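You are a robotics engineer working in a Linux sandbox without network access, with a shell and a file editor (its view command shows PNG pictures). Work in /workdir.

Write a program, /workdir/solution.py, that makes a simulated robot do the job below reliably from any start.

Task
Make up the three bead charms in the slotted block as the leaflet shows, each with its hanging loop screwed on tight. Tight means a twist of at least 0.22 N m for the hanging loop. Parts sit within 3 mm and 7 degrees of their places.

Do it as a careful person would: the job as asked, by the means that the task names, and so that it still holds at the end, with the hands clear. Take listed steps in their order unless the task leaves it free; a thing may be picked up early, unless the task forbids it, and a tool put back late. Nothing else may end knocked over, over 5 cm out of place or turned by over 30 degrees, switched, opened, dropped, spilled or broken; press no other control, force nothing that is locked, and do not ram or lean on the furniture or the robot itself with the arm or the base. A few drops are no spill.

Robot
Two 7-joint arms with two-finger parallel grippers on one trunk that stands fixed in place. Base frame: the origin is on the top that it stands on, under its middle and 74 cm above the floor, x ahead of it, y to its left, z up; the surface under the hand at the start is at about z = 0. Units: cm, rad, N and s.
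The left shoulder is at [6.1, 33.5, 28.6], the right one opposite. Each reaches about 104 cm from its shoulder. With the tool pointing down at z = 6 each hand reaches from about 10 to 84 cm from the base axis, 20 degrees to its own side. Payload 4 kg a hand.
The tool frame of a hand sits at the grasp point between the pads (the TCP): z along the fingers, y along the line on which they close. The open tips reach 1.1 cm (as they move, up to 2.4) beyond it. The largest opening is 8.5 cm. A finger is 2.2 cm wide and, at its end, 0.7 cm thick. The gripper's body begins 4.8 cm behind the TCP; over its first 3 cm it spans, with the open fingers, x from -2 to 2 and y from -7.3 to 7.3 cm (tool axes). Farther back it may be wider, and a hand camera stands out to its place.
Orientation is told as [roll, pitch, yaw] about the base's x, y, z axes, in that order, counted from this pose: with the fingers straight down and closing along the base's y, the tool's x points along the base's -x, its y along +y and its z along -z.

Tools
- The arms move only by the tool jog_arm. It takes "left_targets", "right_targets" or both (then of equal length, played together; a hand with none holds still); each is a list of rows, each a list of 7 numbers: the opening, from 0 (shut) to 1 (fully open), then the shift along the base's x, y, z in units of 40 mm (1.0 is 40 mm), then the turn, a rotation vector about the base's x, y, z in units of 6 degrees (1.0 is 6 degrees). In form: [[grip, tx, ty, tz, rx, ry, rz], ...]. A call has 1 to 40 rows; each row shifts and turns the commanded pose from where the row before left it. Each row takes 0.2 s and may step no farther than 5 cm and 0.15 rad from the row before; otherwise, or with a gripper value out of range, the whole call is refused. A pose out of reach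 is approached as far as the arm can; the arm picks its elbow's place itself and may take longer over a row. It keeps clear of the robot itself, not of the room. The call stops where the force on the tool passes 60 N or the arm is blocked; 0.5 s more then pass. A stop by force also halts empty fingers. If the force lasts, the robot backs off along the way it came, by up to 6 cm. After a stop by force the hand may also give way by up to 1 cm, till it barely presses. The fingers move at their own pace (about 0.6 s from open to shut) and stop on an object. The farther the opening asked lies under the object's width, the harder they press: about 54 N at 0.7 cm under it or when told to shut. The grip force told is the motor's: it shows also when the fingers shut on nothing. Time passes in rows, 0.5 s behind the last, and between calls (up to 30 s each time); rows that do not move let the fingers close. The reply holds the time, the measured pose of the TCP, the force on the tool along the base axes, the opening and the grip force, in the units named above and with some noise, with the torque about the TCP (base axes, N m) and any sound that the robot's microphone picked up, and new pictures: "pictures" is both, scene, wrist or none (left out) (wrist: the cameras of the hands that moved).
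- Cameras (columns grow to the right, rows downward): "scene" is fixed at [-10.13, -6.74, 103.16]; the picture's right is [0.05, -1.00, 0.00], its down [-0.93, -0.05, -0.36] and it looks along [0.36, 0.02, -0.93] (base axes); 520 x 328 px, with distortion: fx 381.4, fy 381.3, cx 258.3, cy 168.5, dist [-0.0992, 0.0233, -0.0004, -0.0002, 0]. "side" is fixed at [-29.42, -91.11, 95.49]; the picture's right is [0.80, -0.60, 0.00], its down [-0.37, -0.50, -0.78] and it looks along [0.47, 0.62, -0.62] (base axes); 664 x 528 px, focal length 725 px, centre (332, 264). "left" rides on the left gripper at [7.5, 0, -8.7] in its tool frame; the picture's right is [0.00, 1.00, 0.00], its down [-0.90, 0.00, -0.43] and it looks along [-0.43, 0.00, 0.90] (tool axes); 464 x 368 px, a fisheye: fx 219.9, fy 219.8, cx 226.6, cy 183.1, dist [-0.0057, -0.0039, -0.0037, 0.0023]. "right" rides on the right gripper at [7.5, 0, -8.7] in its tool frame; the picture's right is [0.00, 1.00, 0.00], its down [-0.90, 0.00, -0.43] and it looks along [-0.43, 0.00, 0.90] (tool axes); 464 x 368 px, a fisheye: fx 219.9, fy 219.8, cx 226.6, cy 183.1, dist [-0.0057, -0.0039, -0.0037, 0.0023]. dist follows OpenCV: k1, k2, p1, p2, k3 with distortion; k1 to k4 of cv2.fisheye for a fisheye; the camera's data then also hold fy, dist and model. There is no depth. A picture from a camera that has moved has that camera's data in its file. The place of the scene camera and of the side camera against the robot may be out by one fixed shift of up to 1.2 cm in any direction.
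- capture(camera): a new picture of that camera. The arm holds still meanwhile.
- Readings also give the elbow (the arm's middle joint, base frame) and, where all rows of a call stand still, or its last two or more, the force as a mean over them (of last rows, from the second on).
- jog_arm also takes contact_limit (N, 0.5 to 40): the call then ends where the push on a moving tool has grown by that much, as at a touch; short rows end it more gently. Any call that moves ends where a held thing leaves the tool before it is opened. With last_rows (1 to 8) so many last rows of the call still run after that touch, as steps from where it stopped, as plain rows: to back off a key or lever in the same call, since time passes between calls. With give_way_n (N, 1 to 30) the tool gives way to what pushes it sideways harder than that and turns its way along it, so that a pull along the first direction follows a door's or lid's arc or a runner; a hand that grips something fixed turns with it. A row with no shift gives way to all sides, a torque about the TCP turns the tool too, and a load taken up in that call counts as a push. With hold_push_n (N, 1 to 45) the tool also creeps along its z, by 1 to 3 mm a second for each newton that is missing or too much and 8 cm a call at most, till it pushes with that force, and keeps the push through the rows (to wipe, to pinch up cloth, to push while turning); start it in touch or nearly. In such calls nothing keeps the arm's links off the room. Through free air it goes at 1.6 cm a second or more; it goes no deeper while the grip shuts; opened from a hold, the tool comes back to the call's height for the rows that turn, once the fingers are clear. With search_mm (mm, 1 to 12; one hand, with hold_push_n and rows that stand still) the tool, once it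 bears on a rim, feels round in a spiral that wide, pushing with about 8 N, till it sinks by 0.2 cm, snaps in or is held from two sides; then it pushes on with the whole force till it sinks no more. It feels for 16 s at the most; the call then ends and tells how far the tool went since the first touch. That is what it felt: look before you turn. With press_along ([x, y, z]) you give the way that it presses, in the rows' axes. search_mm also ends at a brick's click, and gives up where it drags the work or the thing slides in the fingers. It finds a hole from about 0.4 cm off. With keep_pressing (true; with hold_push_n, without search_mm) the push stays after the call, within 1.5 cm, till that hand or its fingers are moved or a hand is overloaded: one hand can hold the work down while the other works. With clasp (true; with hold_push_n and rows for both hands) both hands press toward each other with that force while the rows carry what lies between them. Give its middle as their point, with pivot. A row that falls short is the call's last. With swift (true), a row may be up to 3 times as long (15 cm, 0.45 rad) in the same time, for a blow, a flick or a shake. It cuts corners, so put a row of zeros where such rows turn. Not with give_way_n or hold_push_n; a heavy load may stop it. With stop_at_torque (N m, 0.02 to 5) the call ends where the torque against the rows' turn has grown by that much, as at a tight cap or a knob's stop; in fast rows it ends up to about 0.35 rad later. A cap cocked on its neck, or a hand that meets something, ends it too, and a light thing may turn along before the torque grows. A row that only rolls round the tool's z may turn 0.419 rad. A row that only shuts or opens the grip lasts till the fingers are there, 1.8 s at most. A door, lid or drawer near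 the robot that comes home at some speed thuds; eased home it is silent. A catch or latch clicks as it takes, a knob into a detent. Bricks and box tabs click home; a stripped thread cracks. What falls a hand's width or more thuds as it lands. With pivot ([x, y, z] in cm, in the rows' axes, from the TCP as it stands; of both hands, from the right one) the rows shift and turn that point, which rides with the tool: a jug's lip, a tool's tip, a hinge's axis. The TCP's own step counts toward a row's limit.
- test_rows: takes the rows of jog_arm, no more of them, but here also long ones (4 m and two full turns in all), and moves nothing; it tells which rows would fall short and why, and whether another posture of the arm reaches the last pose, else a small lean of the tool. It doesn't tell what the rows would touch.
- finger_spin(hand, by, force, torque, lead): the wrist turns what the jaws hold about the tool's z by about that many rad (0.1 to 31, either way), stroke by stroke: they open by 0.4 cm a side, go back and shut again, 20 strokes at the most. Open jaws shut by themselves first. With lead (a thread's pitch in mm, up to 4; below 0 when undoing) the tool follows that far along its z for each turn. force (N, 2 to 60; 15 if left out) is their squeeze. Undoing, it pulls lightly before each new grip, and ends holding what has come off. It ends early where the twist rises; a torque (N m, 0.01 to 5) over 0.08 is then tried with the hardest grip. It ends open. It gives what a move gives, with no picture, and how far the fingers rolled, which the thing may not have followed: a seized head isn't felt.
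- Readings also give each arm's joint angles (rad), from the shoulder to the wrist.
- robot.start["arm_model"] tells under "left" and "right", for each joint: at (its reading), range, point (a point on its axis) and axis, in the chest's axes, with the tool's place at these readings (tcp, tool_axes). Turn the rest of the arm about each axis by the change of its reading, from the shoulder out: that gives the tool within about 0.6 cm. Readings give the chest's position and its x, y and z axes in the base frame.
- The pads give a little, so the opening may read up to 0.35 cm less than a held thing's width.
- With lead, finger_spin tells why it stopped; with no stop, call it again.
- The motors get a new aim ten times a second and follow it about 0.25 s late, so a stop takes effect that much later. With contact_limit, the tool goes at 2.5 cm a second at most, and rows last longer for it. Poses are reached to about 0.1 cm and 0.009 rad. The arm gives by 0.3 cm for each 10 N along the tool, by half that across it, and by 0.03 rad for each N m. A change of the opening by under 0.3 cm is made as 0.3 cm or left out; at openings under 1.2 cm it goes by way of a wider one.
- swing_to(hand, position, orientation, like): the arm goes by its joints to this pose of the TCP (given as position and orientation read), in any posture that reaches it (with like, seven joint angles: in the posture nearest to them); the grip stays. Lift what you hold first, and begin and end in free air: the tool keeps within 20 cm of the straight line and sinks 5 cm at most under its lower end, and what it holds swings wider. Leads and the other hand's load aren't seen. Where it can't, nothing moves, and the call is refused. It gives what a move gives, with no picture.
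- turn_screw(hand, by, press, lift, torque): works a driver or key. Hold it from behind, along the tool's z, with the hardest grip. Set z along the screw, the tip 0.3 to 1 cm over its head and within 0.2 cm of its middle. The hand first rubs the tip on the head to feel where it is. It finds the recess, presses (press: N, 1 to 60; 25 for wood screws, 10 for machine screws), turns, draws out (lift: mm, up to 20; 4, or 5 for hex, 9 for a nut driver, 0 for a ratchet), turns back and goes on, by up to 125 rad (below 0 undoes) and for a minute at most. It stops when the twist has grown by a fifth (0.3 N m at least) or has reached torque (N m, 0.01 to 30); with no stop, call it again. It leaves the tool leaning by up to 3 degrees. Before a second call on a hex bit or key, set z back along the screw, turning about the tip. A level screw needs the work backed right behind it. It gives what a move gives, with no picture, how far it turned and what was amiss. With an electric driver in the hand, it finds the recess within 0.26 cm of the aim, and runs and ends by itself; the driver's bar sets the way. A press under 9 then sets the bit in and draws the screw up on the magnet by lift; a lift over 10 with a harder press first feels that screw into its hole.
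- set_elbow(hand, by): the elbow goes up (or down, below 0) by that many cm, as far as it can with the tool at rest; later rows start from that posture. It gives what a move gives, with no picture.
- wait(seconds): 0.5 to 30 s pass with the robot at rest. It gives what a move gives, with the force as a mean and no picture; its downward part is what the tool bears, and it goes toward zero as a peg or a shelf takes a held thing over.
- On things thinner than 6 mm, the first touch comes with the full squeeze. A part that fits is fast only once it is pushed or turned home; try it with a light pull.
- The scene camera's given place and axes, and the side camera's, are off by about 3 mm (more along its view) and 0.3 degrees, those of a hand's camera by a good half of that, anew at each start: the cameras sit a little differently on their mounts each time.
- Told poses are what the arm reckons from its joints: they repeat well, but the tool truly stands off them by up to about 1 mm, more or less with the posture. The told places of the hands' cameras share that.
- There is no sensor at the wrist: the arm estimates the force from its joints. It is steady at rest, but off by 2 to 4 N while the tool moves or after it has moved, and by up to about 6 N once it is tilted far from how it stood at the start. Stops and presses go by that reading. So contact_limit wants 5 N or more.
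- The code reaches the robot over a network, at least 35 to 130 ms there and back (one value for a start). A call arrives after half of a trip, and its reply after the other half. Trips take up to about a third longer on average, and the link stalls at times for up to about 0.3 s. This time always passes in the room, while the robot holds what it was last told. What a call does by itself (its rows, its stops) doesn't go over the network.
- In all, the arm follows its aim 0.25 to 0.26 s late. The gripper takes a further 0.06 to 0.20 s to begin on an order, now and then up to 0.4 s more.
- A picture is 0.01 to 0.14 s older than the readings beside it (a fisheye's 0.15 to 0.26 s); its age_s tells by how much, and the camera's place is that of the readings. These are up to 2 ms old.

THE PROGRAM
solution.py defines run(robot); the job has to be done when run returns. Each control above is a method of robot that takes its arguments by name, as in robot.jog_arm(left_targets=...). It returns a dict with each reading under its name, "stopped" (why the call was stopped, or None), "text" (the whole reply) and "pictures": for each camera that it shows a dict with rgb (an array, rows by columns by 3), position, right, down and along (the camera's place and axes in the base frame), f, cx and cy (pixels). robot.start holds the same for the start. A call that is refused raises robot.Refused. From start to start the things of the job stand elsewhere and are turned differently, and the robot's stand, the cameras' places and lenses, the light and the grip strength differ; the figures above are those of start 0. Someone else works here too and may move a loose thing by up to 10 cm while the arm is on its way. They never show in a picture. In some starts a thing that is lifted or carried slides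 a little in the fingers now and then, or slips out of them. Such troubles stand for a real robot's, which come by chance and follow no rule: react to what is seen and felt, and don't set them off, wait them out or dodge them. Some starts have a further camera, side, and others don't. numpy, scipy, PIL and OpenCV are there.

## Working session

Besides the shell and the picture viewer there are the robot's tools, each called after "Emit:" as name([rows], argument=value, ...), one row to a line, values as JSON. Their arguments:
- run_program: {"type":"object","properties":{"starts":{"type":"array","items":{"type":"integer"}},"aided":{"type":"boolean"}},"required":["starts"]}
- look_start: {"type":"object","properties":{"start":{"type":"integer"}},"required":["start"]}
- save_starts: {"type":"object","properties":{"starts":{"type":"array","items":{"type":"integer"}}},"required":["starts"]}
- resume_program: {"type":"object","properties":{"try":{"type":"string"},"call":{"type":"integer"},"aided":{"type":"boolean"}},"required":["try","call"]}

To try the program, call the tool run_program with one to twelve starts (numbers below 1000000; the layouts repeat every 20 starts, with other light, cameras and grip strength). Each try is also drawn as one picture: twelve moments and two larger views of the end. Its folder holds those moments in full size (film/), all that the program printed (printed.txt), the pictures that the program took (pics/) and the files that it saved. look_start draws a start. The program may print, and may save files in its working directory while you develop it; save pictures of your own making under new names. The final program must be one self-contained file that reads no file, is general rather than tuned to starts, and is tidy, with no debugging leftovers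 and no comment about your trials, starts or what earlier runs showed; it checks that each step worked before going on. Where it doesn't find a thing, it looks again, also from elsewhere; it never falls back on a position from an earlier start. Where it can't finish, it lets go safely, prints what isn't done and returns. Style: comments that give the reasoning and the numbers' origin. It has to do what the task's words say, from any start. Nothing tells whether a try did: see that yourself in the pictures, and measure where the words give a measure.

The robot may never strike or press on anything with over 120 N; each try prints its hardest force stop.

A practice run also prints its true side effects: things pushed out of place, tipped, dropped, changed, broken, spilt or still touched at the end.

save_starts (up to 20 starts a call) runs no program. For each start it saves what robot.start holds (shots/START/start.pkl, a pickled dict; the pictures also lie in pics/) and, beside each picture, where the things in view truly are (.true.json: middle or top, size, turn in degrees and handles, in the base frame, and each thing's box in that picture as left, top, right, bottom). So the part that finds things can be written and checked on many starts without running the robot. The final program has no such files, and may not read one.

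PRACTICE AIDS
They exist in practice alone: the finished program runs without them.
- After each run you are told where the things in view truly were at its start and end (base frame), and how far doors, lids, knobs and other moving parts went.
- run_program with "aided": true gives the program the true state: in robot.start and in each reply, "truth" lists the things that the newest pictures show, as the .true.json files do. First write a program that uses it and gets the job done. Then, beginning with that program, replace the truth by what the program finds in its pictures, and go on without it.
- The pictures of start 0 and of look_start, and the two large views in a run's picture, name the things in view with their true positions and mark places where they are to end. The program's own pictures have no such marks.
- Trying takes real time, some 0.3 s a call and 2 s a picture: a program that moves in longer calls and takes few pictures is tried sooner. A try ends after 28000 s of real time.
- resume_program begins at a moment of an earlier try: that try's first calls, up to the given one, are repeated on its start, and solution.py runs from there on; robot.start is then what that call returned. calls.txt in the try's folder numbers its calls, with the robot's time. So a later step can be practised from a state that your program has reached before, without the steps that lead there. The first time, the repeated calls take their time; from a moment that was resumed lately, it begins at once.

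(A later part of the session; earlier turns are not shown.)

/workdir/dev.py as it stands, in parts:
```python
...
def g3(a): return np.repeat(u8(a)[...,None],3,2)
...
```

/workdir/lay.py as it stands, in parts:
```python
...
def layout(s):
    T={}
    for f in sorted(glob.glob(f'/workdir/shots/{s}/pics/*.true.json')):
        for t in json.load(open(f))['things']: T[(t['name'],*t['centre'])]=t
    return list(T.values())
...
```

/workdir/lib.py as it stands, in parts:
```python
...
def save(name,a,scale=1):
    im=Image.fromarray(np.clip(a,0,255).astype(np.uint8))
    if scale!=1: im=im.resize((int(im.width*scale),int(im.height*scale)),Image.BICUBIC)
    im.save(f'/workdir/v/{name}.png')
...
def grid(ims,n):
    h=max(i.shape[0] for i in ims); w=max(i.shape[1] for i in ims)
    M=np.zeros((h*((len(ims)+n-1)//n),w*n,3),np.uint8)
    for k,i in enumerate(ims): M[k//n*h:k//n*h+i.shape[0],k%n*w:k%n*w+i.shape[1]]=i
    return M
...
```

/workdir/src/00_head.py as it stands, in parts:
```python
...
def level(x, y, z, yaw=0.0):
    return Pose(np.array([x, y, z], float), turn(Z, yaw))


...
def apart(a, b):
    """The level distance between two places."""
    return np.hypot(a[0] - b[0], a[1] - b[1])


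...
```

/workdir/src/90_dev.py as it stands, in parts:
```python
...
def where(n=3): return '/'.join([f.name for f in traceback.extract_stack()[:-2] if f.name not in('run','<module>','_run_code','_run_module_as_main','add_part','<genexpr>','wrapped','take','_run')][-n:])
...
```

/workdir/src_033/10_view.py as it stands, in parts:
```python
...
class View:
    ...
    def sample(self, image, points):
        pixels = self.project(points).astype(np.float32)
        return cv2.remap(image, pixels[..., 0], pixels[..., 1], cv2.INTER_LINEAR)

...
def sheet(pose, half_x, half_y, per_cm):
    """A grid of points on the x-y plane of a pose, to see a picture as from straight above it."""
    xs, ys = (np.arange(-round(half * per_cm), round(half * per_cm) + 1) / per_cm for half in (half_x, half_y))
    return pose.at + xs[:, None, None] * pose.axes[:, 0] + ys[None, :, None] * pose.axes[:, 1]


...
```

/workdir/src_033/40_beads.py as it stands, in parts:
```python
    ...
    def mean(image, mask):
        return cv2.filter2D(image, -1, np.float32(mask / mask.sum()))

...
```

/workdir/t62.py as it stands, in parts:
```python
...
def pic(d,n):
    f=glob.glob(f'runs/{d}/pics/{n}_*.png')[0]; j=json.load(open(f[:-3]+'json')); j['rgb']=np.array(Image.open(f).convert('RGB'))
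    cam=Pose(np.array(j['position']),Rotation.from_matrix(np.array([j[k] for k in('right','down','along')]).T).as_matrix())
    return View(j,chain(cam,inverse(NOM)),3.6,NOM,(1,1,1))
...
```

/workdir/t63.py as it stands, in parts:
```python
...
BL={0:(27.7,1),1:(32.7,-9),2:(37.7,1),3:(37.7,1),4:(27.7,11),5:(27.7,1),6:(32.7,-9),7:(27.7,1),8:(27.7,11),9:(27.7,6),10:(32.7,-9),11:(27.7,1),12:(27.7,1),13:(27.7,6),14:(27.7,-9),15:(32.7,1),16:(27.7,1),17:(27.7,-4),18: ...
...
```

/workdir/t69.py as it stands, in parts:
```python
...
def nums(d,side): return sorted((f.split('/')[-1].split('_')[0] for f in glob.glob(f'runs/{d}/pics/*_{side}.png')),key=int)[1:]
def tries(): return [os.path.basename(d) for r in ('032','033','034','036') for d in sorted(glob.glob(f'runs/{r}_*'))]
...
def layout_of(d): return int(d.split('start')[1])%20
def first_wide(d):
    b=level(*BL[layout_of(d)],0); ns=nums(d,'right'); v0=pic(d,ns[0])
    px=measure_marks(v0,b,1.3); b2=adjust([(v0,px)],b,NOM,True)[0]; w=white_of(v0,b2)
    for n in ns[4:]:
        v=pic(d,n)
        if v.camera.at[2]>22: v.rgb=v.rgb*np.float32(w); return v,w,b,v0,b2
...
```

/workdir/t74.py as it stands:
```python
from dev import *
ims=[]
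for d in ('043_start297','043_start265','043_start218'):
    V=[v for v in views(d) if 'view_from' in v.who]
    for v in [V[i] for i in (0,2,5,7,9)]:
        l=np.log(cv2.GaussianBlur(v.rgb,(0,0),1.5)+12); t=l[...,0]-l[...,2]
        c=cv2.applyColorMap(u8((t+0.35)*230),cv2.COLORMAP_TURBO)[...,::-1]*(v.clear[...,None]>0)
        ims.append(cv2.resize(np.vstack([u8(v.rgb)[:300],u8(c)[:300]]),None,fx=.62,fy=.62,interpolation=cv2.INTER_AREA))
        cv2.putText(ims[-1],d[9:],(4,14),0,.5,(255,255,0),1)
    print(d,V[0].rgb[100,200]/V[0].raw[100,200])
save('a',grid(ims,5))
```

```bash
cd /workdir && cat src/65_fetch.py; cat dev.py
```

```text
# ---------------------------------------------------------------- finding and fetching loose parts

Found = namedtuple('Found', 'arm pose ground')
# Where the pads are to meet a part, how far under that the fingers may go, and how wide it is there.
Hold = namedtuple('Hold', 'point drop width yaws to_turn', defaults=[False])
Grip = namedtuple('Grip', 'hold hand opening')


def pinch(point, drop, width, yaw, pitch, aside=0.0):
    """The hand's pose that has a point between its pads, `aside` from their middle, and no finger
    corner more than `drop` under it; and how far the pads then reach past the point."""
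    axes, sine = tool_axes(yaw, pitch), np.sin(np.radians(pitch))
    depth = min(0.8, (drop - 1.1 * abs(sine) - aside * sine) / np.sqrt(1 - sine ** 2))
    return Pose(point - axes @ (aside, 0, finger_reach(width) - depth), axes), depth


def finger_room(ground, grip):
    """How far the open fingers come down from anything but the part."""
    across, tip = grip.opening / 2 + np.array([0, 0.5, 1.0]), finger_reach(grip.opening)
    fingers = box((-1.1, -0.4, 0.4, 1.1), np.r_[across, -across], (tip, tip - 1.2))
    return ground.room(points_of(grip.hand, fingers)).min()


def either_way(yaw, play):
    """The yaws within `play` of a line."""
    return [yaw + half + off for half in (0, 180) for off in range(-play, play + 1, 5)]


def lying(axis):
    """A part that is tilted by over 70 degrees lies on its side."""
    return axis if abs(axis[2]) > 0.35 else turn(Z, heading(axis)) @ X


def tilt_of(name, axes):
    """How far a part is from standing upright. A bead may stand on either end."""
    tilt = angle_between(axes[:, 2], Z)
    return tilt if name == 'loop' else min(tilt, 180 - tilt)


class Fetcher(Bench):
    """Finds loose parts wherever they lie, and gets them into the hand the right way up."""
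    PITCHES = range(-33, 34, 3)     # for picking up; the camera allows no more
    RESTS = range(-33, 58, 3)       # for putting down on bare table

    def __init__(self, robot):
        super().__init__(robot)
        self.rails = None       # the pose that the last bar was taken from
        self.hint = None        # where the wanted part was last put down or lost
        self.failed = []        # the hand's poses at grips that missed the wanted part
        self.swept = False      # whether it has been pushed clear since the last grip

    def own_arm(self, name):
        return self.left if name in ('bar', 'loop') else self.right

    def arm_for(self, name, place):
        """The part's own arm, unless that would have to reach over to the other arm's base."""
        own = self.own_arm(name)
        return own if name == 'bar' or own.sign * place[1] > -12 else self.other(own)

    # ---- finding

    def is_loose_place(self, at, name=None):
        """Whether a part can lie at a place: not under the robot or on the leaflet. The white labels
        would pass for spacers, and the block's wood for a dark bead."""
        x, y, _ = points_of(inverse(self.block), at)
        if name == 'dark' and -3.5 < x < 2.5 and abs(y) < 10.5:
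            return False
        return (at[0] > 8 and not (x > 10.5 and LEAFLET_Y[0] < y < LEAFLET_Y[1]) and x < 36
                and all(apart((x, y), place) > 1.2 for place, _, _ in MARKS[:3]))

    def stations(self, name):
        """Places to look down at: where the part was last, its tray, and then the whole table."""
        # The outermost bar comes first: the hand slants most for slot 1, and to the leaflet's side.
        tray = self.block.at + {'bar': (1, 30, 0), 'loop': (-5, 26, 0)}.get(name, (-1, -25, 0))
        first = [tray] if self.hint is None else [self.hint, tray]
        table = [self.block.at + (x, y, 0) for x in (-11, 2, 20) for y in range(-72, 57, 16)]
        return first + sorted(filter(self.is_loose_place, table), key=lambda place: apart(place, first[0]))

    def misses_at(self, place):
        return [pose for pose in self.failed if apart(between_pads(pose), place) < 2.0]

    def pass_over(self, place):
        """Counts a part that no grip reaches as missed three times, so that its like are looked for first."""
        self.failed += [level(*place)] * 3
        raise Setback('it lies out of reach')

    def find(self, name):
        """Looks over the table twice; the second time from nearer, and again at places where grips have missed."""
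        for height, misses in ((24, 3), (18, 6)):
            for station in self.stations(name):
                wide = self.view_down(self.arm_for(name, station), station, height)
                if wide is None:
                    continue
                if name in ('bar', 'loop'):
                    guesses = spot_brass(wide, station, 14)[name == 'loop']
                else:
                    guesses = [level(*seen.at) for seen in spot_beads(wide, station, 14) if seen.name == name]
                for guess in sorted(guesses, key=lambda guess: apart(guess.at, station)):
                    if self.is_loose_place(guess.at, name) and len(self.misses_at(guess.at)) < misses:
                        found = self.examine(name, wide, guess)
                        if found:
                            return found
        raise Trouble('it was not found')

    def examine(self, name, wide, guess):
        """Looks closely at what a wide view has shown. Returns None if it is not the wanted part."""
        arm = self.arm_for(name, guess.at)
        if name == 'bar':
            return self.examine_bar(arm, wide, guess)
        if name == 'loop':
            return self.examine_loop(arm, wide, guess)
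        return self.examine_bead(arm, name, guess)

    def examine_bar(self, arm, wide, guess):
        view = self.view_aslant(arm, points_of(guess, (0, 0, 3)), wide.camera.at)
        if view is None:
            return None
        bar, quality, _ = fit_bar([wide, view], guess)
        # A stray bar has to wait till there is room for it on the rails.
        if quality < 0.7 or not (self.rails or is_on_rails(bar)):
            return None
        return Found(arm, bar, Ground(view, BAR_SHAPE, bar, self.block))

    def examine_loop(self, arm, wide, guess):
        above = self.view_down(arm, guess.at, 15)
        aslant = above and self.view_aslant(arm, guess.at, above.camera.at)
        if aslant is None:
            return None
        loop, quality, _ = fit_loop([above, aslant], on_sight_line(wide, guess, 1.0))
        if quality < 0.75 or not -0.2 < loop.at[2] < 4:
            return None
        ground, axis = Ground(above, LOOP_SHAPE, loop, self.block), loop.axes[:, 2]
        return Found(arm, loop if axis[2] > 0.99 else pointing(loop.at, lying(axis)), ground)

    def examine_bead(self, arm, name, guess):
        bead, view = PARTS[name], self.view_down(arm, guess.at, 15)
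        seen = [seen.at for seen in spot_beads(view, guess.at, 2.5) if seen.name == name] if view else []
        if not seen or not self.is_loose_place(seen[0], name):
            return None
        # From straight above it does not matter whether the bead is on the table or in its tray.
        rough = level(*seen[0][:2], 0.3 + bead.height / 2)
        middle, roundness = find_outline(view, rough, bead)
        if name == 'spacer' and roundness < 0.15:       # a label's corner or a light strip has gaps in its outline
            return None
        doubt = 0.0
        if name == 'dark' and roundness < 0.1:
            # On wood a dark bead merges with its shadow: its colour places it, and its hole has to prove it.
            middle, doubt = rough.at, 0.35
        hole, contrast = find_hole(view, level(*middle[:2], 0.3 + bead.height), bead, 0.6)
        # A bead that is tilted by less than 20 degrees falls back on its flat end.
        upright = contrast > 0.3 + doubt / 2 and apart(hole, middle) < 0.13 + 0.06 * bead.height + doubt
        if upright:
            middle = hole if doubt else (hole + middle) / 2
        ground = Ground(view, [drum(bead.width / 2, 0, 0)], level(*middle[:2], rough.at[2]), self.block)
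        if upright:
            return Found(arm, level(*middle), ground)
        middle = np.r_[middle[:2], ground.floor + 0.48 * bead.width]
        axis, likeness = self.hole_axis(arm, view, middle, bead)
        return Found(arm, pointing(middle, lying(axis)), ground) if likeness > 0.25 + 0.7 * doubt else None

    def hole_axis(self, arm, view, middle, bead):
        """Looks at a toppled bead from where its hole seems to be, and from other sides, till a view
        leaves no doubt. Returns the hole's direction, and how much like a mouth it has looked."""
        axes, bearings = hole_directions(), list(range(0, 360, 45))
        scores = [mouths(view, middle, bead, axes)]
        while True:
            best = np.sum(np.power(scores, 4), axis=0).argmax()     # one good view counts for more than many poor ones
            likeness = max(score[best] for score in scores)
            if not bearings or likeness > (1.0 if bead is BIG else 0.7):
                return axes[best], likeness
            bearing = min(bearings, key=lambda bearing: abs(wrap(bearing - heading(axes[best]))))
            bearings.remove(bearing)
            view = self.view_from(arm, middle, turn(Z, bearing) @ (13, 0, 11))
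            if view:
                scores.append(mouths(view, middle, bead, axes))

    def free_spot(self, arm, area, spread):
        """The barest place within `spread`, a vector, to either side of an area's middle."""
        view = self.view_down(arm, area, 19)
        if view is None:
            return area
        return min(np.linspace(area - spread, area + spread, 7),
                   key=lambda spot: unevenness(view, sheet(level(*spot), 3.5, 3.5, 6)) + 0.01 * apart(spot, area))

    # ---- gripping

    def grip_effort(self, found, grip):
        """The effort of a grip, which grows as the open fingers run short of room, and with grips
        like it that have missed."""
        yaw, pitch, _ = tool_angles(grip.hand.axes)
        cramped = np.interp(finger_room(found.ground, grip), (-2, 0, 0.3), (1000, 30, 0))
        alike = sum(abs(wrap(tool_angles(miss.axes)[0] - yaw, 180)) < 25 for miss in self.misses_at(grip.hold.point))
        return self.effort(found.arm, grip.hand, grip.opening) + abs(pitch) + cramped + 100 * alike

    def grips(self, found, hold):
        """For each yaw the least tilted grips that will do, with their efforts. A tilt takes the wrist
        away from the shoulder, or the hand away from a charm. To stand a part up, the hand starts at
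        -21 degrees, which leaves 12 of the 90 for the part to fall by itself."""
        at, width = partial(pinch, hold.point, hold.drop, hold.width), max(hold.width, LOOP.width)
        # The place of a toppled part is less well known, so the jaws open wider if they can.
        plays = (1.5, 0.7) if hold.to_turn else (0.9, 0.6)
        for yaw in hold.yaws:
            # A tilted hand holds near the pads' lower corner, unless it is to tilt the other way later.
            tilts = ((pitch, 0.0 if hold.to_turn and abs(pitch) < 25 else -0.5 * np.sign(pitch))
                     for pitch in sorted(self.PITCHES, key=lambda pitch: abs(pitch + 21 * hold.to_turn)))
            tilts = (tilt for tilt in tilts if self.effort(found.arm, at(yaw, *tilt)[0], width + plays[1]) < np.inf)
            for (pitch, usual), play in itertools.product(itertools.islice(tilts, 3), plays):
                for aside in (usual, -0.65, 0.65):      # beside a rim, the pads' edge has to do
                    hand, depth = at(yaw, pitch, aside)
                    if depth > 0.15:
                        grip = Grip(hold, hand, width + play)
                        yield self.grip_effort(found, grip) + 25 * abs(aside - usual) + 15 * (play < plays[0]), grip

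    def hover(self, arm, hand, opening):
        """Opens the jaws, and brings them over a grip."""
        arm.jaws(opening)
        over = shifted(hand, Z * max(1.5, LOOSE_TOP - tip_height(hand, opening)))
        self.travel(arm, over)
        arm.settle(over)

    def lift(self, arm, hand, part, narrowest, widest):
        """Shuts the jaws at a grip and lifts the part, if it is as wide as it should be."""
        opening = arm.asked
        arm.settle(hand)
        if not narrowest < arm.jaws(0) < widest:
            self.failed.append(hand)
            arm.jaws(opening)
            raise Setback('the jaws did not get it')
        held = chain(inverse(arm.pose), part)
        arm.held = Pose(held.at - Y * held.at[1] * (np.linalg.norm(held.at) < 4), held.axes)     # the jaws centre it
        arm.rise(4)

    def choose_grip(self, found, name, part):
        """The easiest grip for a bead or loop at the pose `part`, or None if there is none."""
        size, floor, upright = PARTS[name], found.ground.floor, tilt_of(name, part.axes) < 1
        point, along = at_height(part, floor + 0.7).at, heading(part.axes[:, 2])
        holds = [Hold(point, point[2] - floor - 0.15, size.width, range(0, 360, 10), not upright)]
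        if name == 'loop' and not upright:
            # Across the barrel, or from end to end where that is the only way to get it out.
            holds = [holds[0]._replace(yaws=either_way(along, 15)),
                     Hold(point + 0.7 * turn(Z, along) @ X, holds[0].drop, 2.7, either_way(along + 90, 10))]
        elif name == 'loop' and found.arm is self.left:
            # A loop is held by the faces of its ring, which the jaws turn square to them.
            ring = heading(part.axes[:, 0])
            hold = Hold(part.at + RING_MIDDLE * Z, 0.5, RING_THICKNESS, either_way(ring, 30))
            grip = easiest((effort + 0.7 * abs(wrap(tool_angles(grip.hand.axes)[0] - ring, 180)), grip)
                           for effort, grip in self.grips(found, hold))
            if grip and finger_room(found.ground, grip) > -0.5:     # these fingers stay over a rim
                return grip

        def tilt_left(hand):
            return min(tilt_of(name, tool_axes(0, rest) @ hand.axes.T @ part.axes) for rest in self.RESTS)

        return easiest((effort + (0 if upright else 2 * tilt_left(grip.hand)), grip)
                       for hold in holds for effort, grip in self.grips(found, hold) if effort < np.inf)

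    def fetch(self, name):
        """Gets a bead or loop into its own arm's hand, upright. One that lies on its side or
        awkwardly is put down on bare table first."""
        found, size = self.find(name), PARTS[name]
        arm, floor, upright = found.arm, found.ground.floor, tilt_of(name, found.pose.axes) < 1
        part = Pose(np.r_[found.pose.at[:2], floor + (size.height if upright else size.width) / 2], found.pose.axes)
        grip = self.choose_grip(found, name, part)
        if not self.swept and (grip is None or (size is not BIG and finger_room(found.ground, grip) < -0.5)):
            self.sweep_clear(found, size)
            raise Setback('it has to be pushed clear first')
        self.swept = False
        if grip is None:
            self.pass_over(part.at)
        self.hover(arm, grip.hand, grip.opening)
        # The finger tips feel for the floor beside the part. If they meet something higher, that is
        # a rim, unless other grips have missed too: then the part may lie on it.
        arm.feel(shifted(grip.hand, -(tip_height(grip.hand, grip.opening) + 0.3) * Z), step=0.3)
        touched = tip_height(arm.pose, grip.opening) - floor
        higher = touched * Z * (touched < 0.6 or len(self.misses_at(part.at)) in (2, 5))
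        if touched > grip.hold.point[2] + higher[2] - floor - 0.15:
            self.failed.append(grip.hand)
            raise Setback('something is in the way of the fingers')
        hand, width = at_height(shifted(grip.hand, higher), arm.pose.at[2] + 0.1), grip.hold.width
        if width == RING_THICKNESS:
            self.lift(arm, hand, level(*part.at + higher, tool_angles(hand.axes)[0]), 0.25, 0.6)
            return
        self.lift(arm, hand, shifted(part, higher), (width if upright else size.height) - 0.35, width + 0.3)
        if not upright or name == 'loop' or arm is not self.right:
            raise Setback('it has to be put down upright and within reach')

    def sweep_clear(self, found, size):
        """Pushes a part to where it has more room, with the shut fingers just over whatever is behind it."""
        arm, ground, options = found.arm, found.ground, []
        for way in range(0, 360, 15):
            lane = level(*found.pose.at[:2], ground.floor + 0.2, way)
            rooms = np.minimum(ground.room(points_of(lane, np.outer([1, 2, 3], X))), 2.5)
            for yaw, pitch in itertools.product((way - 90, way + 90), self.PITCHES):
                hand, _ = pinch(points_of(lane, -(size.width / 2 + 1.0) * X), 0.0, 0.0, yaw, pitch)
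                effort = max(self.effort(arm, shifted(hand, far * lane.axes[:, 0]), 0.0) for far in (0, 3))
                options.append((abs(pitch) + effort - 50 * rooms.sum(), (hand, 3 * lane.axes[:, 0])))
        self.swept, choice = True, easiest(options)
        if choice:
            hand, stroke = choice
            self.hover(arm, hand, 0.1)
            if not arm.feel(hand, limit=6, step=0.2):
                arm.rise(0.2)
            arm.feel(shifted(arm.pose, stroke), limit=6)
            self.hint = found.pose.at + stroke

    def put_down(self, arm, name):
        """Puts the held bead or loop on bare table: upright if the hand can turn it so, or else lying the
        way that suits the next grip. Both arms reach the front of the block; beside the leaflet is far
        enough out for a hand to tilt all the way."""
        held, opening, (x, y, _) = arm.held, arm.opening + 1.0, self.block.at

        def options(spot):
            middle = spot + 0.7 * Z
            for pitch, yaw in itertools.product(self.RESTS, range(0, 360, 15)):
                axes = tool_axes(yaw, pitch)
                hand, part = Pose(middle - axes @ held.at, axes), axes @ held.axes
                tilt = tilt_of(name, part)
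                # The wrist has to pass the shoulder's height on its way.
                effort = max(self.effort(arm, shifted(hand, z * Z), opening) for z in (0, 10)) + 4 * min(tilt, 16)
                if tilt > 16:       # from less than this a part falls back on its end
                    next_grip, _ = pinch(middle, 0.55, 0.0, heading(part[:, 2]) + 180, -21)
                    effort += 150 + abs(pitch) + min(self.effort(arm, next_grip, opening), 300)
                yield effort, hand

        def least(area):
            return min(effort for effort, _ in options(area))

        area, spread = np.array([max(15.0, x - 13), np.clip(y, -3, 3), 0]), 6 * Y
        far = np.array([54.0, y + (LEAFLET_Y[1] + 16 if arm is self.left else LEAFLET_Y[0] - 10), 0])
        if arm is self.own_arm(name) and least(area) > 40 and least(far) < least(area) - 20:
            area, spread = far, 3 * X
        spot = self.free_spot(arm, area, spread)
        hand = easiest(options(spot))
        if hand is None:
            raise Trouble('there is no room to put it down')
        self.travel(arm, shifted(hand, 4 * Z))
        self.let_go(arm, shifted(hand, -0.6 * Z), opening)
        self.hint = spot

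    def let_go(self, arm, lowest, opening):
        """Lowers what is held till it rests, and leaves it there."""
        arm.feel(lowest, limit=6, step=0.2)
        arm.jaws(opening)
        arm.rise(4)

    # ---- bars

    def fetch_bar(self, grasp):
        """Takes a bar off the rails, with the hand at `grasp` in the bar's frame. A stray bar leaves
        no room for a slanting hand, so it is laid on the rails first."""
        found = self.find('bar')
        arm, bar = found.arm, pointing(np.r_[found.pose.at[:2], RAIL_Z], found.pose.axes[:, 2] * (1, 1, 0))
        hand = chain(bar, grasp)
        # Half a cm of the hand's boxes is air here: with the jaws nearly shut its links are drawn in.
        if not (is_on_rails(found.pose) and arm.reaches(hand) and self.clearance(arm, hand, 1.6) > -0.5
                and len(self.misses_at(points_of(bar, (0, 0, 5)))) < 2):
            self.fetch_stray_bar(found)
            raise Setback('it has to be laid on the rails')
        arm.jaws(1.6)
        self.travel(arm, shifted(hand, 4 * Z))
        bar, quality, _ = fit_shape([arm.look()], BAR_SHAPE, bar, (0, 0, 4), (0, 0.5, 0.5, 5, 0, 0))
        if quality < 0.7:
            raise Setback('it is no longer there')
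        hand = chain(bar, grasp)
        arm.settle(shifted(hand, 1.8 * Z))
        if not arm.feel(hand):
            self.failed.append(hand)
            raise Setback('something is in the way of the fingers')
        self.rails = bar
        self.lift(arm, hand, bar, 0.22, 0.55)

    def fetch_stray_bar(self, found):
        """Takes a bar by its paddle, flat or on edge, in a way that also lets the hand get to the rails."""
        arm, bar = found.arm, pointing(found.pose.at, found.pose.axes[:, 2])
        hold = Hold(points_of(bar, (0, 0, 1.2)), 0.55, 2.2, either_way(heading(bar.axes[:, 2]), 0))

        def at_rails(grip):
            return self.effort(arm, chain(self.rails, chain(inverse(bar), grip.hand)), grip.opening)

        grip = self.rails and easiest((effort + at_rails(grip), grip) for effort, grip in self.grips(found, hold))
        if grip is None:
            self.pass_over(bar.at)
        self.hover(arm, grip.hand, grip.opening)
        arm.feel(grip.hand, step=0.2)
        self.lift(arm, at_height(grip.hand, arm.pose.at[2] + 0.08), bar, 0.3, 2.5)

    def put_back(self, arm, name):
        """Gets rid of a held part so that it can be fetched anew. Bars go back on the rails."""
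        if name != 'bar':
            self.put_down(arm, name)
            return
        hand = chain(self.rails, inverse(arm.held))
        self.travel(arm, shifted(hand, 5 * Z))
        self.let_go(arm, hand, arm.opening + 1.0)
        self.hint = points_of(self.rails, (0, 0, 3))


def is_on_rails(bar):
    return all(abs(z - RAIL_Z) < 0.45 for z in points_of(bar, [(0, 0, 1), (0, 0, 8)])[:, 2])


# offline access to the program's parts
import glob, pickle, sys, types, numpy as np, cv2
import lib
from lib import save, grid, gain, pk
S=types.ModuleType('S'); exec(compile(''.join(open(f).read() for f in sorted(glob.glob('/workdir/src/[0-8]*.py'))),'sol','exec'),S.__dict__)
globals().update({k:v for k,v in S.__dict__.items() if not k.startswith('__')})
NOM=Pose(np.array([7.5,0,-8.73]),np.array([[0,1,0],[-.9026,0,-.4305],[-.4305,0,.9026]]).T)
def old(p,mount=NOM,white=(1,1,1)):
    v=View(p,Pose(p['tcp'],p['R']),p.get('open',8.5),mount,white); v.truth=p.get('truth'); return v
def u8(a): return np.clip(a,0,255).astype(np.uint8)
def g3(a): return np.repeat(u8(a)[...,None],3,2)
def things(t,name): return [x for x in t or [] if name in x['name']]
def load(run,n):
    d=sorted(glob.glob(f'/workdir/runs/{run:03d}_*'))[0] if isinstance(run,int) else '/workdir/runs/'+run
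    p=pickle.load(open(f'{d}/v{n:03d}.pkl','rb'))
    v=View(p['pic'],Pose(*p['hand']),p['open'],Pose(*p['mount']),p['white']); v.truth=p['truth']; v.who=p['who']; v.side=p['side']; v.block=p['block'] and Pose(*p['block']); v.extra=p.get('extra')
    return v
def crop(v,at,r=40,s=4,g=1.5):
    u=np.round(v.project(np.array(at,float))).astype(int); a=np.pad(u8(v.rgb),((r,r),(r,r),(0,0)))
    u=np.clip(u,0,[463,367])
    return cv2.resize(gain(a[u[1]:u[1]+2*r,u[0]:u[0]+2*r],g),None,fx=s,fy=s,interpolation=cv2.INTER_CUBIC)
np.set_printoptions(suppress=True,precision=2,linewidth=200)
def views(run): return [load(run,int(f[-7:-4])) for f in sorted(glob.glob(f'/workdir/runs/{run}/v*.pkl'))]
def overlay(v,shape,pose,c=None,col=(0,255,0),r=40,s=4,mask=True,im=None):
    c=pose.at if c is None else c; u0=np.clip(np.round(v.project(c)).astype(int),0,[463,367])
    if im is None:
        im=crop(v,c,r,s)
        if mask:
            m=np.pad(v.clear,r)[u0[1]:u0[1]+2*r,u0[0]:u0[0]+2*r]; m=cv2.resize(m,None,fx=s,fy=s,interpolation=cv2.INTER_NEAREST)
            im[m<.5,2]=np.minimum(255,im[m<.5,2].astype(int)+50)
    for piece in shape:
        u=v.project(points_of(pose,piece))-(u0-r)
        cv2.polylines(im,[np.round((cv2.convexHull(u.astype(np.float32))+.5)*s-.5).astype(np.int32)],True,col,1)
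    return im
def held(v): return chain(v.hand,Pose(*v.extra['held']))
```

```bash
cd /workdir && sed -i 's/037_/043_/g' t74.py && python3 t74.py; cat src/90_dev.py mk.sh ed.py
```

```text
043_start297 [0.88 1.01 1.14]
043_start265 [0.92 1.01 1.09]
043_start218 [0.94 0.99 1.08]


import pickle, sys, time, traceback
np.set_printoptions(suppress=True, precision=2, linewidth=200)
LOG=open('log.txt','w'); NV=[0]; T0=time.time(); NOW=[0]; TRUTH=[None]; EVENTS=[]; LIMIT=[5000]
def _f(a):
    if isinstance(a,Pose): return f'<{a.at.round(2)} z{a.axes[:,2].round(2).tolist()} h{heading(a.axes[:,1])-90:.0f}>'
    if isinstance(a,(float,np.floating)): return f'{a:.2f}'
    return str(a)
def note(*a): print(f'[{NOW[0]:.0f}s v{NV[0]-1}]',*map(_f,a),file=LOG,flush=True)
def where(n=3): return '/'.join([f.name for f in traceback.extract_stack()[:-2] if f.name not in('run','<module>','_run_code','_run_module_as_main','add_part','<genexpr>','wrapped','take','_run')][-n:])
def state(arm): return f'{arm.side[0]} {arm.pose.at.round(2)} {tool_angles(arm.pose.axes).round()} q{arm.joints.round().astype(int)} F{arm.force} o{arm.opening}'
_take=Arm.take
def take(self,reply):
    NOW[0]=reply.get('time_s',0); TRUTH[0]=reply.get('truth') or TRUTH[0]
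    if NOW[0]>LIMIT[0]: LIMIT[0]=1e9; raise RuntimeError('dev time cap')
    self.joints=np.degrees(reply[self.side+'_joint angles']); self.force=np.array(reply[self.side+'_ft_force'])
    try: return _take(self,reply)
    finally:
        extra=[l for l in reply.get('text','').split('\n') if l and not l.startswith(('time_s','left_','right_','chest','truth','left joints','right joints','stops so far'))]
        if extra and reply is not self.robot.start:
            text=' | '.join(extra).replace("the force on the tool changed by as much as was asked; the commanded pose now lies on the row's line, as far along as the tool got",'CONTACT')
            note('   !',where(3),state(self),text[:260])
            if 'CONTACT' not in text and 'torque' not in text: EVENTS.append(f'{NOW[0]:.0f}s {text[:70]}')
        track(self,reply)
def track(arm,reply):
    t=reply.get('truth')
    if not arm.held or not t: arm.tracked=None; return
    def local(x): return points_of(inverse(arm.pose),np.array(x['centre'],float))
    old=getattr(arm,'tracked',None)
    c=[x for x in t if not old or x['name']==old[0]]
    if old and 'loop' in old[0]: c=[x for x in c if np.linalg.norm(local(x))<5]
    if not c: return
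    x=min(c,key=lambda x:np.linalg.norm(local(x)-(old[1] if old else (0,0,1.8))))
    d=local(x)
    if not old:
        if np.linalg.norm(d-(0,0,1.8))<4.5: arm.tracked=(x['name'],d)
    elif np.linalg.norm(d-old[1])>0.25:
        note('   SLID',x['name'],d-old[1],'tilt',x['tilt'],'yaw',x['yaw'],'at',x['centre'],state(arm)); arm.tracked=(x['name'],d) if np.linalg.norm(d)<6 else None
Arm.take=take
class Spy:
    def __init__(self,robot): self._r=robot
    def __getattr__(self,k): return getattr(self._r,k)
    def capture(self,**k):
        r=self._r.capture(**k); self.last=r; TRUTH[0]=r.get('truth'); return r
    def swing_to(self,**k):
        try: return self._r.swing_to(**k)
        except self._r.Refused as e: note('   SWING REFUSED',np.round(k['position'],1),np.degrees(k['orientation']).round(),str(e)[:200]); EVENTS.append('swing refused'); raise
    def jog_arm(self,**k):
        try: return self._r.jog_arm(**k)
        except self._r.Refused as e: note('   JOG REFUSED',where(),str(e)[:200]); EVENTS.append('jog refused'); raise
_look=Arm.look
def look(self):
    v=_look(self); p=self.robot.last['pictures'][self.side]; v.truth=TRUTH[0]; v.n=NV[0]; NV[0]+=1
    who=where(4).split('/')
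    pickle.dump(dict(pic={k:p[k] for k in('rgb','f','fy','cx','cy','dist')},hand=tuple(v.hand),open=self.opening,mount=tuple(self.mount),white=self.white,truth=v.truth,side=self.side,who=who,block=self.block and tuple(self.block),extra=dict(held=self.held and tuple(self.held))),open(f'v{v.n:03d}.pkl','wb'))
    note('look','/'.join(who),state(self))
    return v
Arm.look=look
def _init(self,*a):
    Exception.__init__(self,*a); note('!!!',type(self).__name__,where(3),*a); EVENTS.append(f'{NOW[0]:.0f}s {type(self).__name__} {STEP[0]}: {a[0]}')
Setback.__init__=Trouble.__init__=_init; STEP=['']
KIND={'bar':'bar','dark':'dark','spacer':'spacer','loop':'loop'}
def nearest(name,at):
    t=[x for x in TRUTH[0] or [] if KIND.get(name,'confetti') in x['name']]
    return min(t,key=lambda x:np.linalg.norm(np.array(x['centre'])-at)) if t else None
def versus(name,pose):
    c=points_of(pose,(0,0,{'bar':5.5,'loop':0.7}.get(name,0))); t=nearest(name,c)
    return f"true-est {np.array(t['centre'])-c} tilt {t['tilt']} yaw {t['yaw']}" if t else ''
def spy(owner,name,after=None,before=None):
    f=owner[name] if isinstance(owner,dict) else getattr(owner,name)
    def wrapped(*a,**k):
        if before: before(*a,**k)
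        r=f(*a,**k)
        if after: after(r,*a,**k)
        return r
    owner.__setitem__(name,wrapped) if isinstance(owner,dict) else setattr(owner,name,wrapped)
G=globals()
def _step(job,slot,name): STEP[0]=f'{name}{slot+1}'; note('=====',STEP[0],f'{time.time()-T0:.0f}r')
spy(Job,'add_part',before=_step)
spy(Job,'find',lambda r,job,name: note('found',name,r.pose,versus(name,r.pose)))
spy(Job,'calibrate',lambda r,job,arm,b: note('calibrate',arm.side,r,arm.block))
spy(Job,'lift',lambda r,job,arm,*a: note('lifted',state(arm),'held',arm.held,versus(STEP[0][:-1],chain(arm.pose,arm.held))))
spy(Job,'check_hold',before=lambda job,arm,name: note('hold',versus(name,chain(arm.pose,arm.held))))
spy(G,'find_rod',lambda r,*a: np.any(r) and note('LEAN',r))
spy(Job,'let_go',lambda r,job,arm,*a: note('let go',state(arm)))
spy(Job,'choose_grip',lambda r,job,f,*a: note('grip',r and (tool_angles(r.hand.axes).round(),'open',r.opening,'room',round(float(finger_room(f.ground,r)),2),'floor',f.ground.floor,'w',r.hold.width)))
spy(Job,'hole_axis',lambda r,*a: note('   axis',*r))
spy(Job,'free_spot',lambda r,*a: note('free spot',r))
spy(Arm,'jaws',lambda r,arm,o: o==0 and note('   shut',where(2),r))
spy(Arm,'swing',lambda r,arm,p: note('   swung',state(arm)))
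spy(Job,'sweep_clear',lambda r,job,f,p: note('SWEPT',state(f.arm)))
spy(G,'adjust',lambda r,s,b,*a: 'follow' in where(2) and note('FOLLOW',len(s[0][1]),r[0].at-b.at,degrees_apart(r[0],b),r[2]))
spy(G,'fit_bar',lambda r,*a: note('   fit_bar',*r))
spy(G,'fit_loop',lambda r,*a: note('   fit_loop',*r))
spy(G,'fit_shape',lambda r,v,s,p,*a: 'fit_loop' not in where(4) and 'fit_bar' not in where(4) and note('   fit',where(1),*r,'moved',r[0].at-p.at))
spy(G,'find_hole',lambda r,v,top,*a: note('   hole',where(1),r[0]-top.at,r[1]))
spy(G,'change',lambda r,*a: note('   change',where(1),f'{r:.3f}'))
spy(G,'find_outline',lambda r,*a: note('   round',r[1]))
spy(G,'spot_brass',lambda r,*a: note('   brass',[p.at[:2].round(1).tolist() for p in r[0]],[p.at[:2].round(1).tolist() for p in r[1]]))
spy(G,'spot_beads',lambda r,*a: note('   beads',[(s.name,*s.at[:2].round().astype(int).tolist(),round(s.strength,1)) for s in r]))
def _roll(r,arm,d,*a,**k):
    t=[(x['name'][:4],x['centre'],x['yaw'],x['tilt']) for x in TRUTH[0] or [] if apart(x['centre'],arm.pose.at)<2 and ('loop' in x['name'] or 'bar' in x['name'])]
    note(f'   roll {d:.0f} {r:.1f} T{arm.twist}',state(arm),t)
spy(Arm,'roll',_roll)
_run=run
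def run(robot):
    try: _run(Spy(robot))
    except Exception: traceback.print_exc(file=LOG); LOG.flush(); print(traceback.format_exc()[-300:])
    print('sim',NOW[0],'real',round(time.time()-T0),'views',NV[0],len(EVENTS),[e[:70] for e in EVENTS[:5]])
#!/bin/sh
# usage: mk.sh [final | extra files...]
cd /workdir
if [ "$1" = final ]; then cat src/[0-8]*.py > solution.py; else cat src/[0-9]*.py "$@" > solution.py; fi
python3 -m py_compile solution.py
def sub(f,a,b,n=1):
    p='/workdir/src/'+f; s=open(p).read()
    assert s.count(a)>=1,('missing',f,a[:60]); assert n==0 or s.count(a)==n,('count',s.count(a),a[:60])
    open(p,'w').write(s.replace(a,b))
def between(f,a,b,new):
    p='/workdir/src/'+f; s=open(p).read(); i=s.index(a); j=s.index(b,i) if b else len(s)
    open(p,'w').write(s[:i]+new+s[j:])
```

View /workdir/v/a.png

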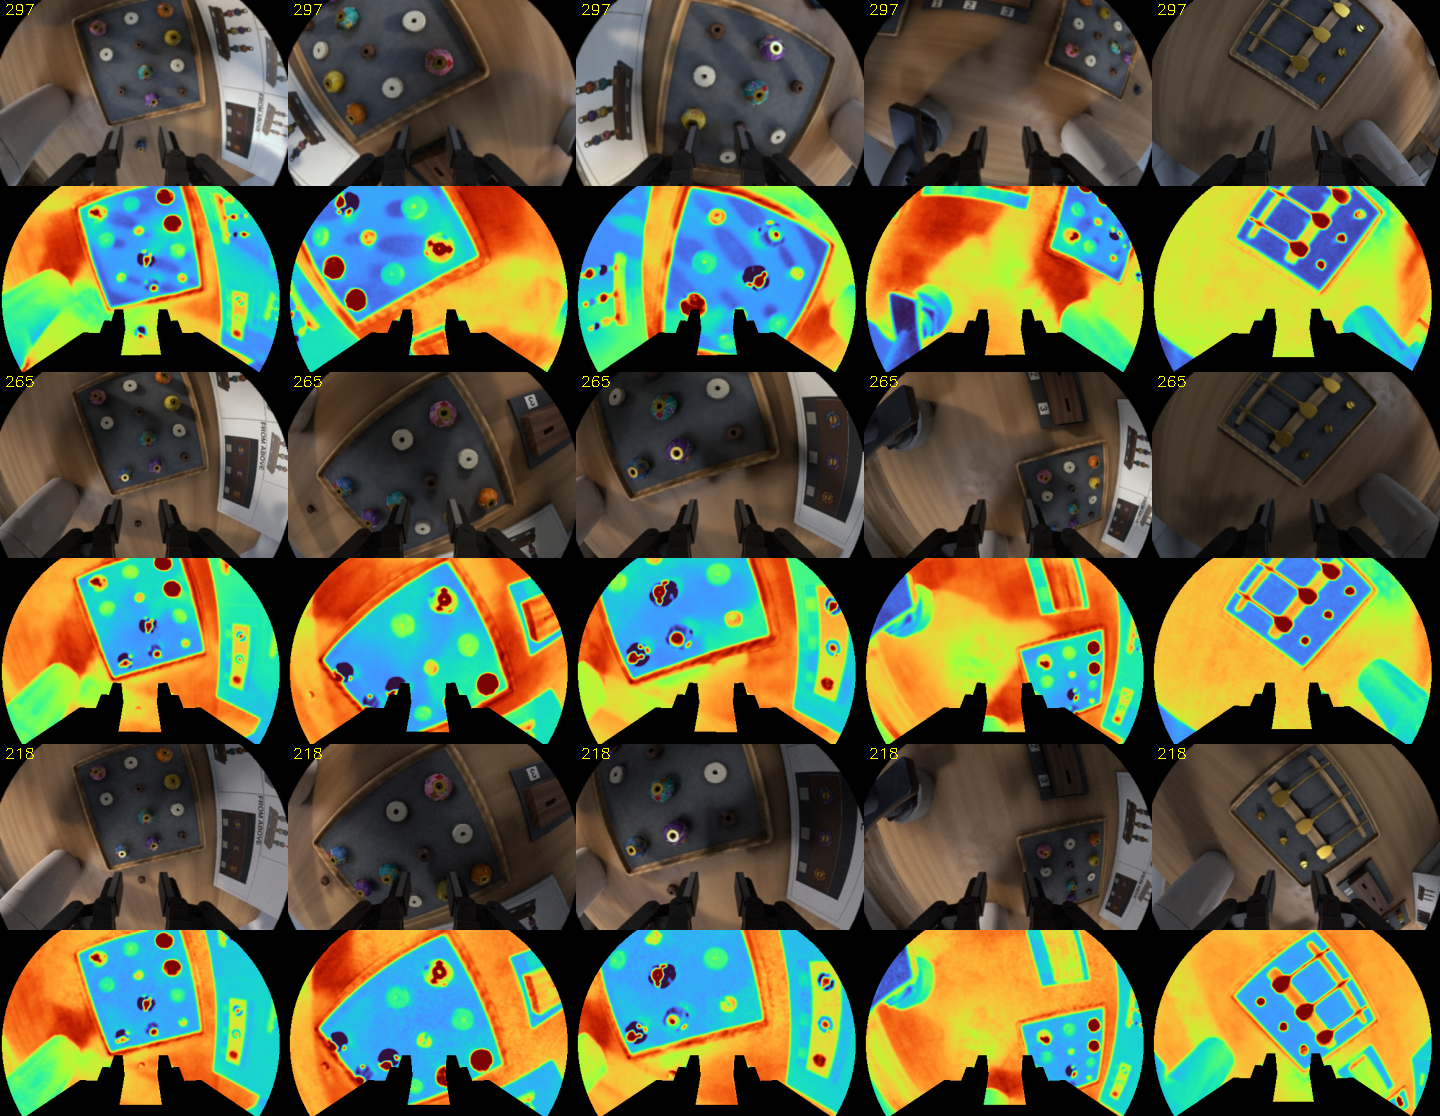

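```bash
cd /workdir && nproc && cat lay.py t62.py t63.py | head -60; python3 - <<'E'
from dev import *
from lay import layout
from t63 import BL
for s in range(20):
    out=[]
    for t in layout(s):
        if 'tray' in t['name']: out.append((t['name'],(np.array(t['centre'][:2])-BL[s]).round(1).tolist(),t['size'],t['yaw']))
    print(s,out)
E
```

```text
2
from dev import *
import json
def layout(s):
    T={}
    for f in sorted(glob.glob(f'/workdir/shots/{s}/pics/*.true.json')):
        for t in json.load(open(f))['things']: T[(t['name'],*t['centre'])]=t
    return list(T.values())
class Fake:
    def __init__(self,s): self.start=lib.start(s)
    class Refused(Exception): pass
if __name__=='__main__':
    for s in range(20):
        T=layout(s); st=lib.start(s)
        B=[t for t in T if 'bar' in t['name']]
        print(s,np.round(st['chest position'],1),[(*t['centre'][:2],t['yaw']) for t in B],[tuple(t['centre'][:2]) for t in T if 'loop' in t['name']],{t['name'] for t in T}-{'charm bar','dark wooden bead','confetti bead','spacer disc','hanging loop'})
import glob,json,sys
from dev import *
from PIL import Image
def pic(d,n):
    f=glob.glob(f'runs/{d}/pics/{n}_*.png')[0]; j=json.load(open(f[:-3]+'json')); j['rgb']=np.array(Image.open(f).convert('RGB'))
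    cam=Pose(np.array(j['position']),Rotation.from_matrix(np.array([j[k] for k in('right','down','along')]).T).as_matrix())
    return View(j,chain(cam,inverse(NOM)),3.6,NOM,(1,1,1))
if __name__=='__main__':
    ims=[]
    for n in (605,645,651,656,687,712,722,751):
        v=pic('034_start8011',n); cells=sheet(level(47,-38,0),16,16,10)
        im=np.ascontiguousarray(gain(u8(v.sample(v.rgb,cells)),1.4)[::-1,::-1])
        for x in range(35,63,5): cv2.line(im,(0,(63-x)*10),(321,(63-x)*10),(0,255,0) if x%10==0 else (0,120,0),1)
        for y in range(-50,-22,5): cv2.line(im,((-22-y)*10,0),((-22-y)*10,321),(0,255,0) if y%10==0 else (0,120,0),1)
        cv2.putText(im,str(n),(4,14),0,.5,(255,255,0),1); ims.append(im)
    save('a',grid(ims,4))
import glob,json
from dev import *
from PIL import Image
from t62 import pic
BL={0:(27.7,1),1:(32.7,-9),2:(37.7,1),3:(37.7,1),4:(27.7,11),5:(27.7,1),6:(32.7,-9),7:(27.7,1),8:(27.7,11),9:(27.7,6),10:(32.7,-9),11:(27.7,1),12:(27.7,1),13:(27.7,6),14:(27.7,-9),15:(32.7,1),16:(27.7,1),17:(27.7,-4),18:(27.7,1),19:(32.7,6)}
if __name__=='__main__':
  ims=[]; K=4
  for s in range(20):
    d=f'032_start{20+s}' if s<12 else f'033_start{20+s}'
    b=np.array([*BL[s],0]); cells=sheet(level(b[0]+14,b[1]-20,0),14,45,K)
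    acc=np.zeros((*cells.shape[:2],3)); best=np.full(cells.shape[:2],-9.)
    for f in sorted(glob.glob(f'runs/{d}/pics/*_right.png')+glob.glob(f'runs/{d}/pics/*_left.png')):
        n=f.split('/')[-1].split('_')[0]; j=json.load(open(f[:-3]+'json'))
        if j['position'][0]>b[0]+6 or n=='000': continue
        v=pic(d,n); ray=cells-v.camera.at; dist=np.linalg.norm(ray,axis=-1)
        cos=ray@v.camera.axes[:,2]/dist
        ok=v.sample(cv2.erode(v.clear,np.ones((25,25))),cells)*(cos>0.5)
        w=np.where(ok>0.99,-ray[...,2]/dist/dist**.3,-9); m=w>best
        acc[m]=v.sample(v.rgb,cells)[m]; best=np.maximum(best,w)
    im=np.ascontiguousarray(gain(u8(acc),1.4)[::-1,::-1])
    for x in (10,15): cv2.line(im,(0,(28-x)*K),(999,(28-x)*K),(0,255,0),1)
    for y in (6,-46): cv2.line(im,((25-y)*K,0),((25-y)*K,999),(255,0,0),1)
    for y in range(-60,25,10): cv2.putText(im,str(y),((25-y)*K-12,108),0,.33,(255,255,255),1); cv2.line(im,((25-y)*K,90),((25-y)*K,97),(255,255,255),1)
    cv2.putText(im,str(s),(4,14),0,.5,(255,255,0),2); ims.append(im)
  save('a',grid(ims,4))
0 []
1 []
2 []
3 []
4 []
5 []
6 []
7 []
8 []
9 []
10 []
11 []
12 []
13 []
14 []
15 []
16 []
17 []
18 []
19 []
```

```bash
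cd /workdir && sed -i 's/^DS=.*/DS=(-.25,-.15,-.08,0,.08,.15,.25)/' t73.py && time python3 t73.py
```

```text
-0.25 {'miss dark': 66, 'miss pink': 45, 'miss blue': 36, 'miss purple': 39, 'miss orange': 7, 'false blue': 873, 'false dark': 74, 'floor': np.int64(31), 'false spacer': 11, 'miss teal': 3, 'miss spacer': 1, 'false purple': 3, 'miss yellow': 2}
     5% strength {'dark': 0.0, 'spacer': 3.49, 'orange': 0.0, 'yellow': 1.11, 'teal': 0.29, 'blue': 0.0, 'purple': 0.0, 'pink': 0.0}
-0.15 {'miss purple': 4, 'false blue': 34, 'miss dark': 6, 'false dark': 13, 'miss pink': 2, 'miss blue': 4, 'false spacer': 5}
     5% strength {'dark': 1.46, 'spacer': 3.49, 'orange': 1.25, 'yellow': 1.52, 'teal': 2.35, 'blue': 0.0, 'purple': 0.0, 'pink': 1.05}
-0.08 {'false spacer': 6, 'false dark': 3}
     5% strength {'dark': 1.77, 'spacer': 3.48, 'orange': 1.48, 'yellow': 1.7, 'teal': 2.57, 'blue': 3.78, 'purple': 2.37, 'pink': 1.69}
0 {'false spacer': 5, 'false dark': 9}
     5% strength {'dark': 1.76, 'spacer': 3.46, 'orange': 1.73, 'yellow': 1.76, 'teal': 2.58, 'blue': 3.0, 'purple': 3.1, 'pink': 2.09}
0.08 {'false spacer': 4, 'false dark': 28, 'miss blue': 4, 'false blue': 4, 'miss pink': 1, 'false pink': 1}
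     5% strength {'dark': 1.75, 'spacer': 3.44, 'orange': 1.97, 'yellow': 1.64, 'teal': 2.22, 'blue': 0.0, 'purple': 3.04, 'pink': 2.02}
0.15 {'miss spacer': 68, 'miss blue': 13, 'false blue': 13, 'false dark': 78, 'false spacer': 2, 'miss pink': 1, 'false pink': 1}
     5% strength {'dark': 1.75, 'spacer': 0.0, 'orange': 2.14, 'yellow': 1.27, 'teal': 1.81, 'blue': 0.0, 'purple': 2.78, 'pink': 1.8}
0.25 {'floor': np.int64(64), 'miss spacer': 135, 'miss blue': 30, 'miss yellow': 38, 'false blue': 28, 'false dark': 105, 'false spacer': 2, 'false orange': 1}
     5% strength {'dark': 1.82, 'spacer': 0.0, 'orange': 2.36, 'yellow': 0.0, 'teal': 1.36, 'blue': 0.0, 'purple': 2.29, 'pink': 1.16}
real	1m8.721s
user	2m0.362s
sys	0m2.146s
```

```bash
cd /workdir && cat > t75.py <<'E'
# trays' mats relative to the block: mean tint map over layouts
from t69 import *
acc={'left':[], 'right':[]}
for d in tries()[:20]:
    b=level(*BL[layout_of(d)],0)
    for side,c in (('right',(-1,-25,0.5)),('left',(0,27,0.5))):
        for n in nums(d,side)[4:]:
            v=pic(d,n)
            if v.camera.at[2]>22 and apart(v.camera.at,b.at+c)<7: break
        cells=sheet(level(*(b.at+c)),16,16,10)
        l=np.log(v.rgb+12); t=v.sample(l[...,0]-l[...,2],cells); ok=v.sample(v.clear,cells)>.99
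        m=np.median(t[ok&(np.abs(cells-b.at-c)[...,:2].max(2)<7)])
        acc[side].append(np.where(ok,np.abs(t-m)<.15,np.nan))
ims=[]
for side in acc:
    im=g3(np.nan_to_num(np.nanmean(acc[side],0))*255)[::-1,::-1].copy()
    for k in range(10,320,50): cv2.line(im,(0,k),(320,k),(255,0,0),1); cv2.line(im,(k,0),(k,320),(255,0,0),1)
    ims.append(im)
save('a',grid(ims,2))
E
python3 t75.py 2>/dev/null
```

```text
(no output)
```

View /workdir/v/a.png

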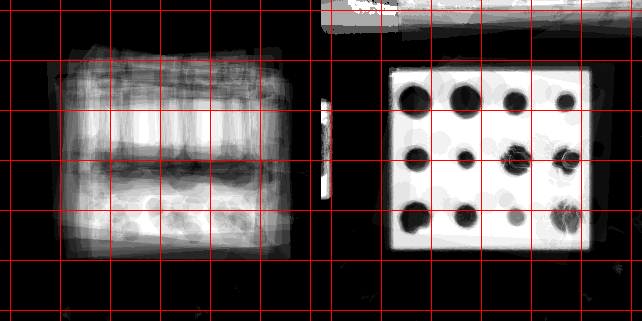

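```bash
cd /workdir && cat > t76.py <<'E'
from t69 import *
from lay import layout
import multiprocessing as mp
def one(d):
    v,w,b,v0,b2=first_wide(d); out=[]
    for t in layout(layout_of(d)):
        if 'spacer' in t['name']:
            c=np.array(t['centre'],float); c[2]=1.3
            if np.abs(c-b.at-(-1,-26,0))[:2].max()>9: continue
            rgb=v.sample(v.rgb,sheet(level(*c),0.9,0.9,8)).reshape(-1,3); sp=rgb[rgb[:,1]>np.percentile(rgb[:,1],40)].mean(0)
            cells=sheet(level(*c[:2],0.5),5,5,3); x,y,_=cv2.split(cells-b.at)
            ok=(np.abs(x)<8)&(np.abs(np.abs(y)-25.5)<9)&(v.sample(v.clear,cells)>.99)
            px=v.sample(cv2.blur(v.rgb,(3,3)),cells)[ok]
            mat=np.median(px,axis=0); ch=np.median(np.log(px+1)-np.log(px+1).mean(1,keepdims=True),axis=0)
            out.append((np.log(sp)-np.log(sp).mean(),ch,mat.mean(),sp.mean()))
    return out
if __name__=='__main__':
    D=tries()
    with mp.Pool(2) as p: R=p.map(one,D)
    sp=np.array([o[0] for r in R for o in r]); m=np.array([o[1] for r in R for o in r]); br=np.array([o[2] for r in R for o in r])
    np.set_printoptions(precision=3)
    print('spacer',sp.mean(0),sp.std(0)); print('mat',m.mean(0),np.median(m,0),m.std(0)); print('diff',(sp-m).mean(0),(sp-m).std(0))
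    print('brightness',np.percentile(br,[0,10,50,90,100]),np.corrcoef(br,(sp-m)[:,0]-(sp-m)[:,2])[0,1])
    for d,r in zip(D,R):
        if max(abs(o[1][0]-o[1][2]+.13) for o in r)>.05: print(d,[(round(float(o[0][0]-o[0][2]),2),round(float(o[1][0]-o[1][2]),2),round(float(o[2]))) for o in r])
E
python3 t76.py
```

```text
spacer [ 0.041  0.016 -0.058] [0.016 0.004 0.018]
mat [-0.054 -0.011  0.066] [-0.057 -0.011  0.069] [0.018 0.003 0.018]
diff [ 0.095  0.027 -0.124] [0.009 0.003 0.009]
brightness [23.864 32.702 47.368 63.92  75.64 ] 0.06861463367697261
032_start28 [(0.14, -0.07, 30), (0.15, -0.02, 30), (0.1, -0.11, 41)]
033_start33 [(0.11, -0.1, 56), (0.14, -0.06, 38), (0.11, -0.09, 40)]
033_start35 [(0.09, -0.13, 68), (0.13, -0.07, 38), (0.07, -0.14, 62)]
033_start36 [(0.08, -0.15, 51), (0.06, -0.17, 45), (0.04, -0.18, 49)]
034_start1004 [(0.16, -0.06, 33), (0.16, -0.05, 42), (0.09, -0.12, 54)]
034_start5008 [(0.13, -0.07, 41), (0.14, -0.04, 31), (0.09, -0.11, 60)]
034_start640019 [(0.08, -0.13, 61), (0.12, -0.06, 26), (0.08, -0.13, 39)]
036_start147 [(0.21, 0.01, 50), (0.25, 0.08, 41), (0.27, 0.02, 45)]
```

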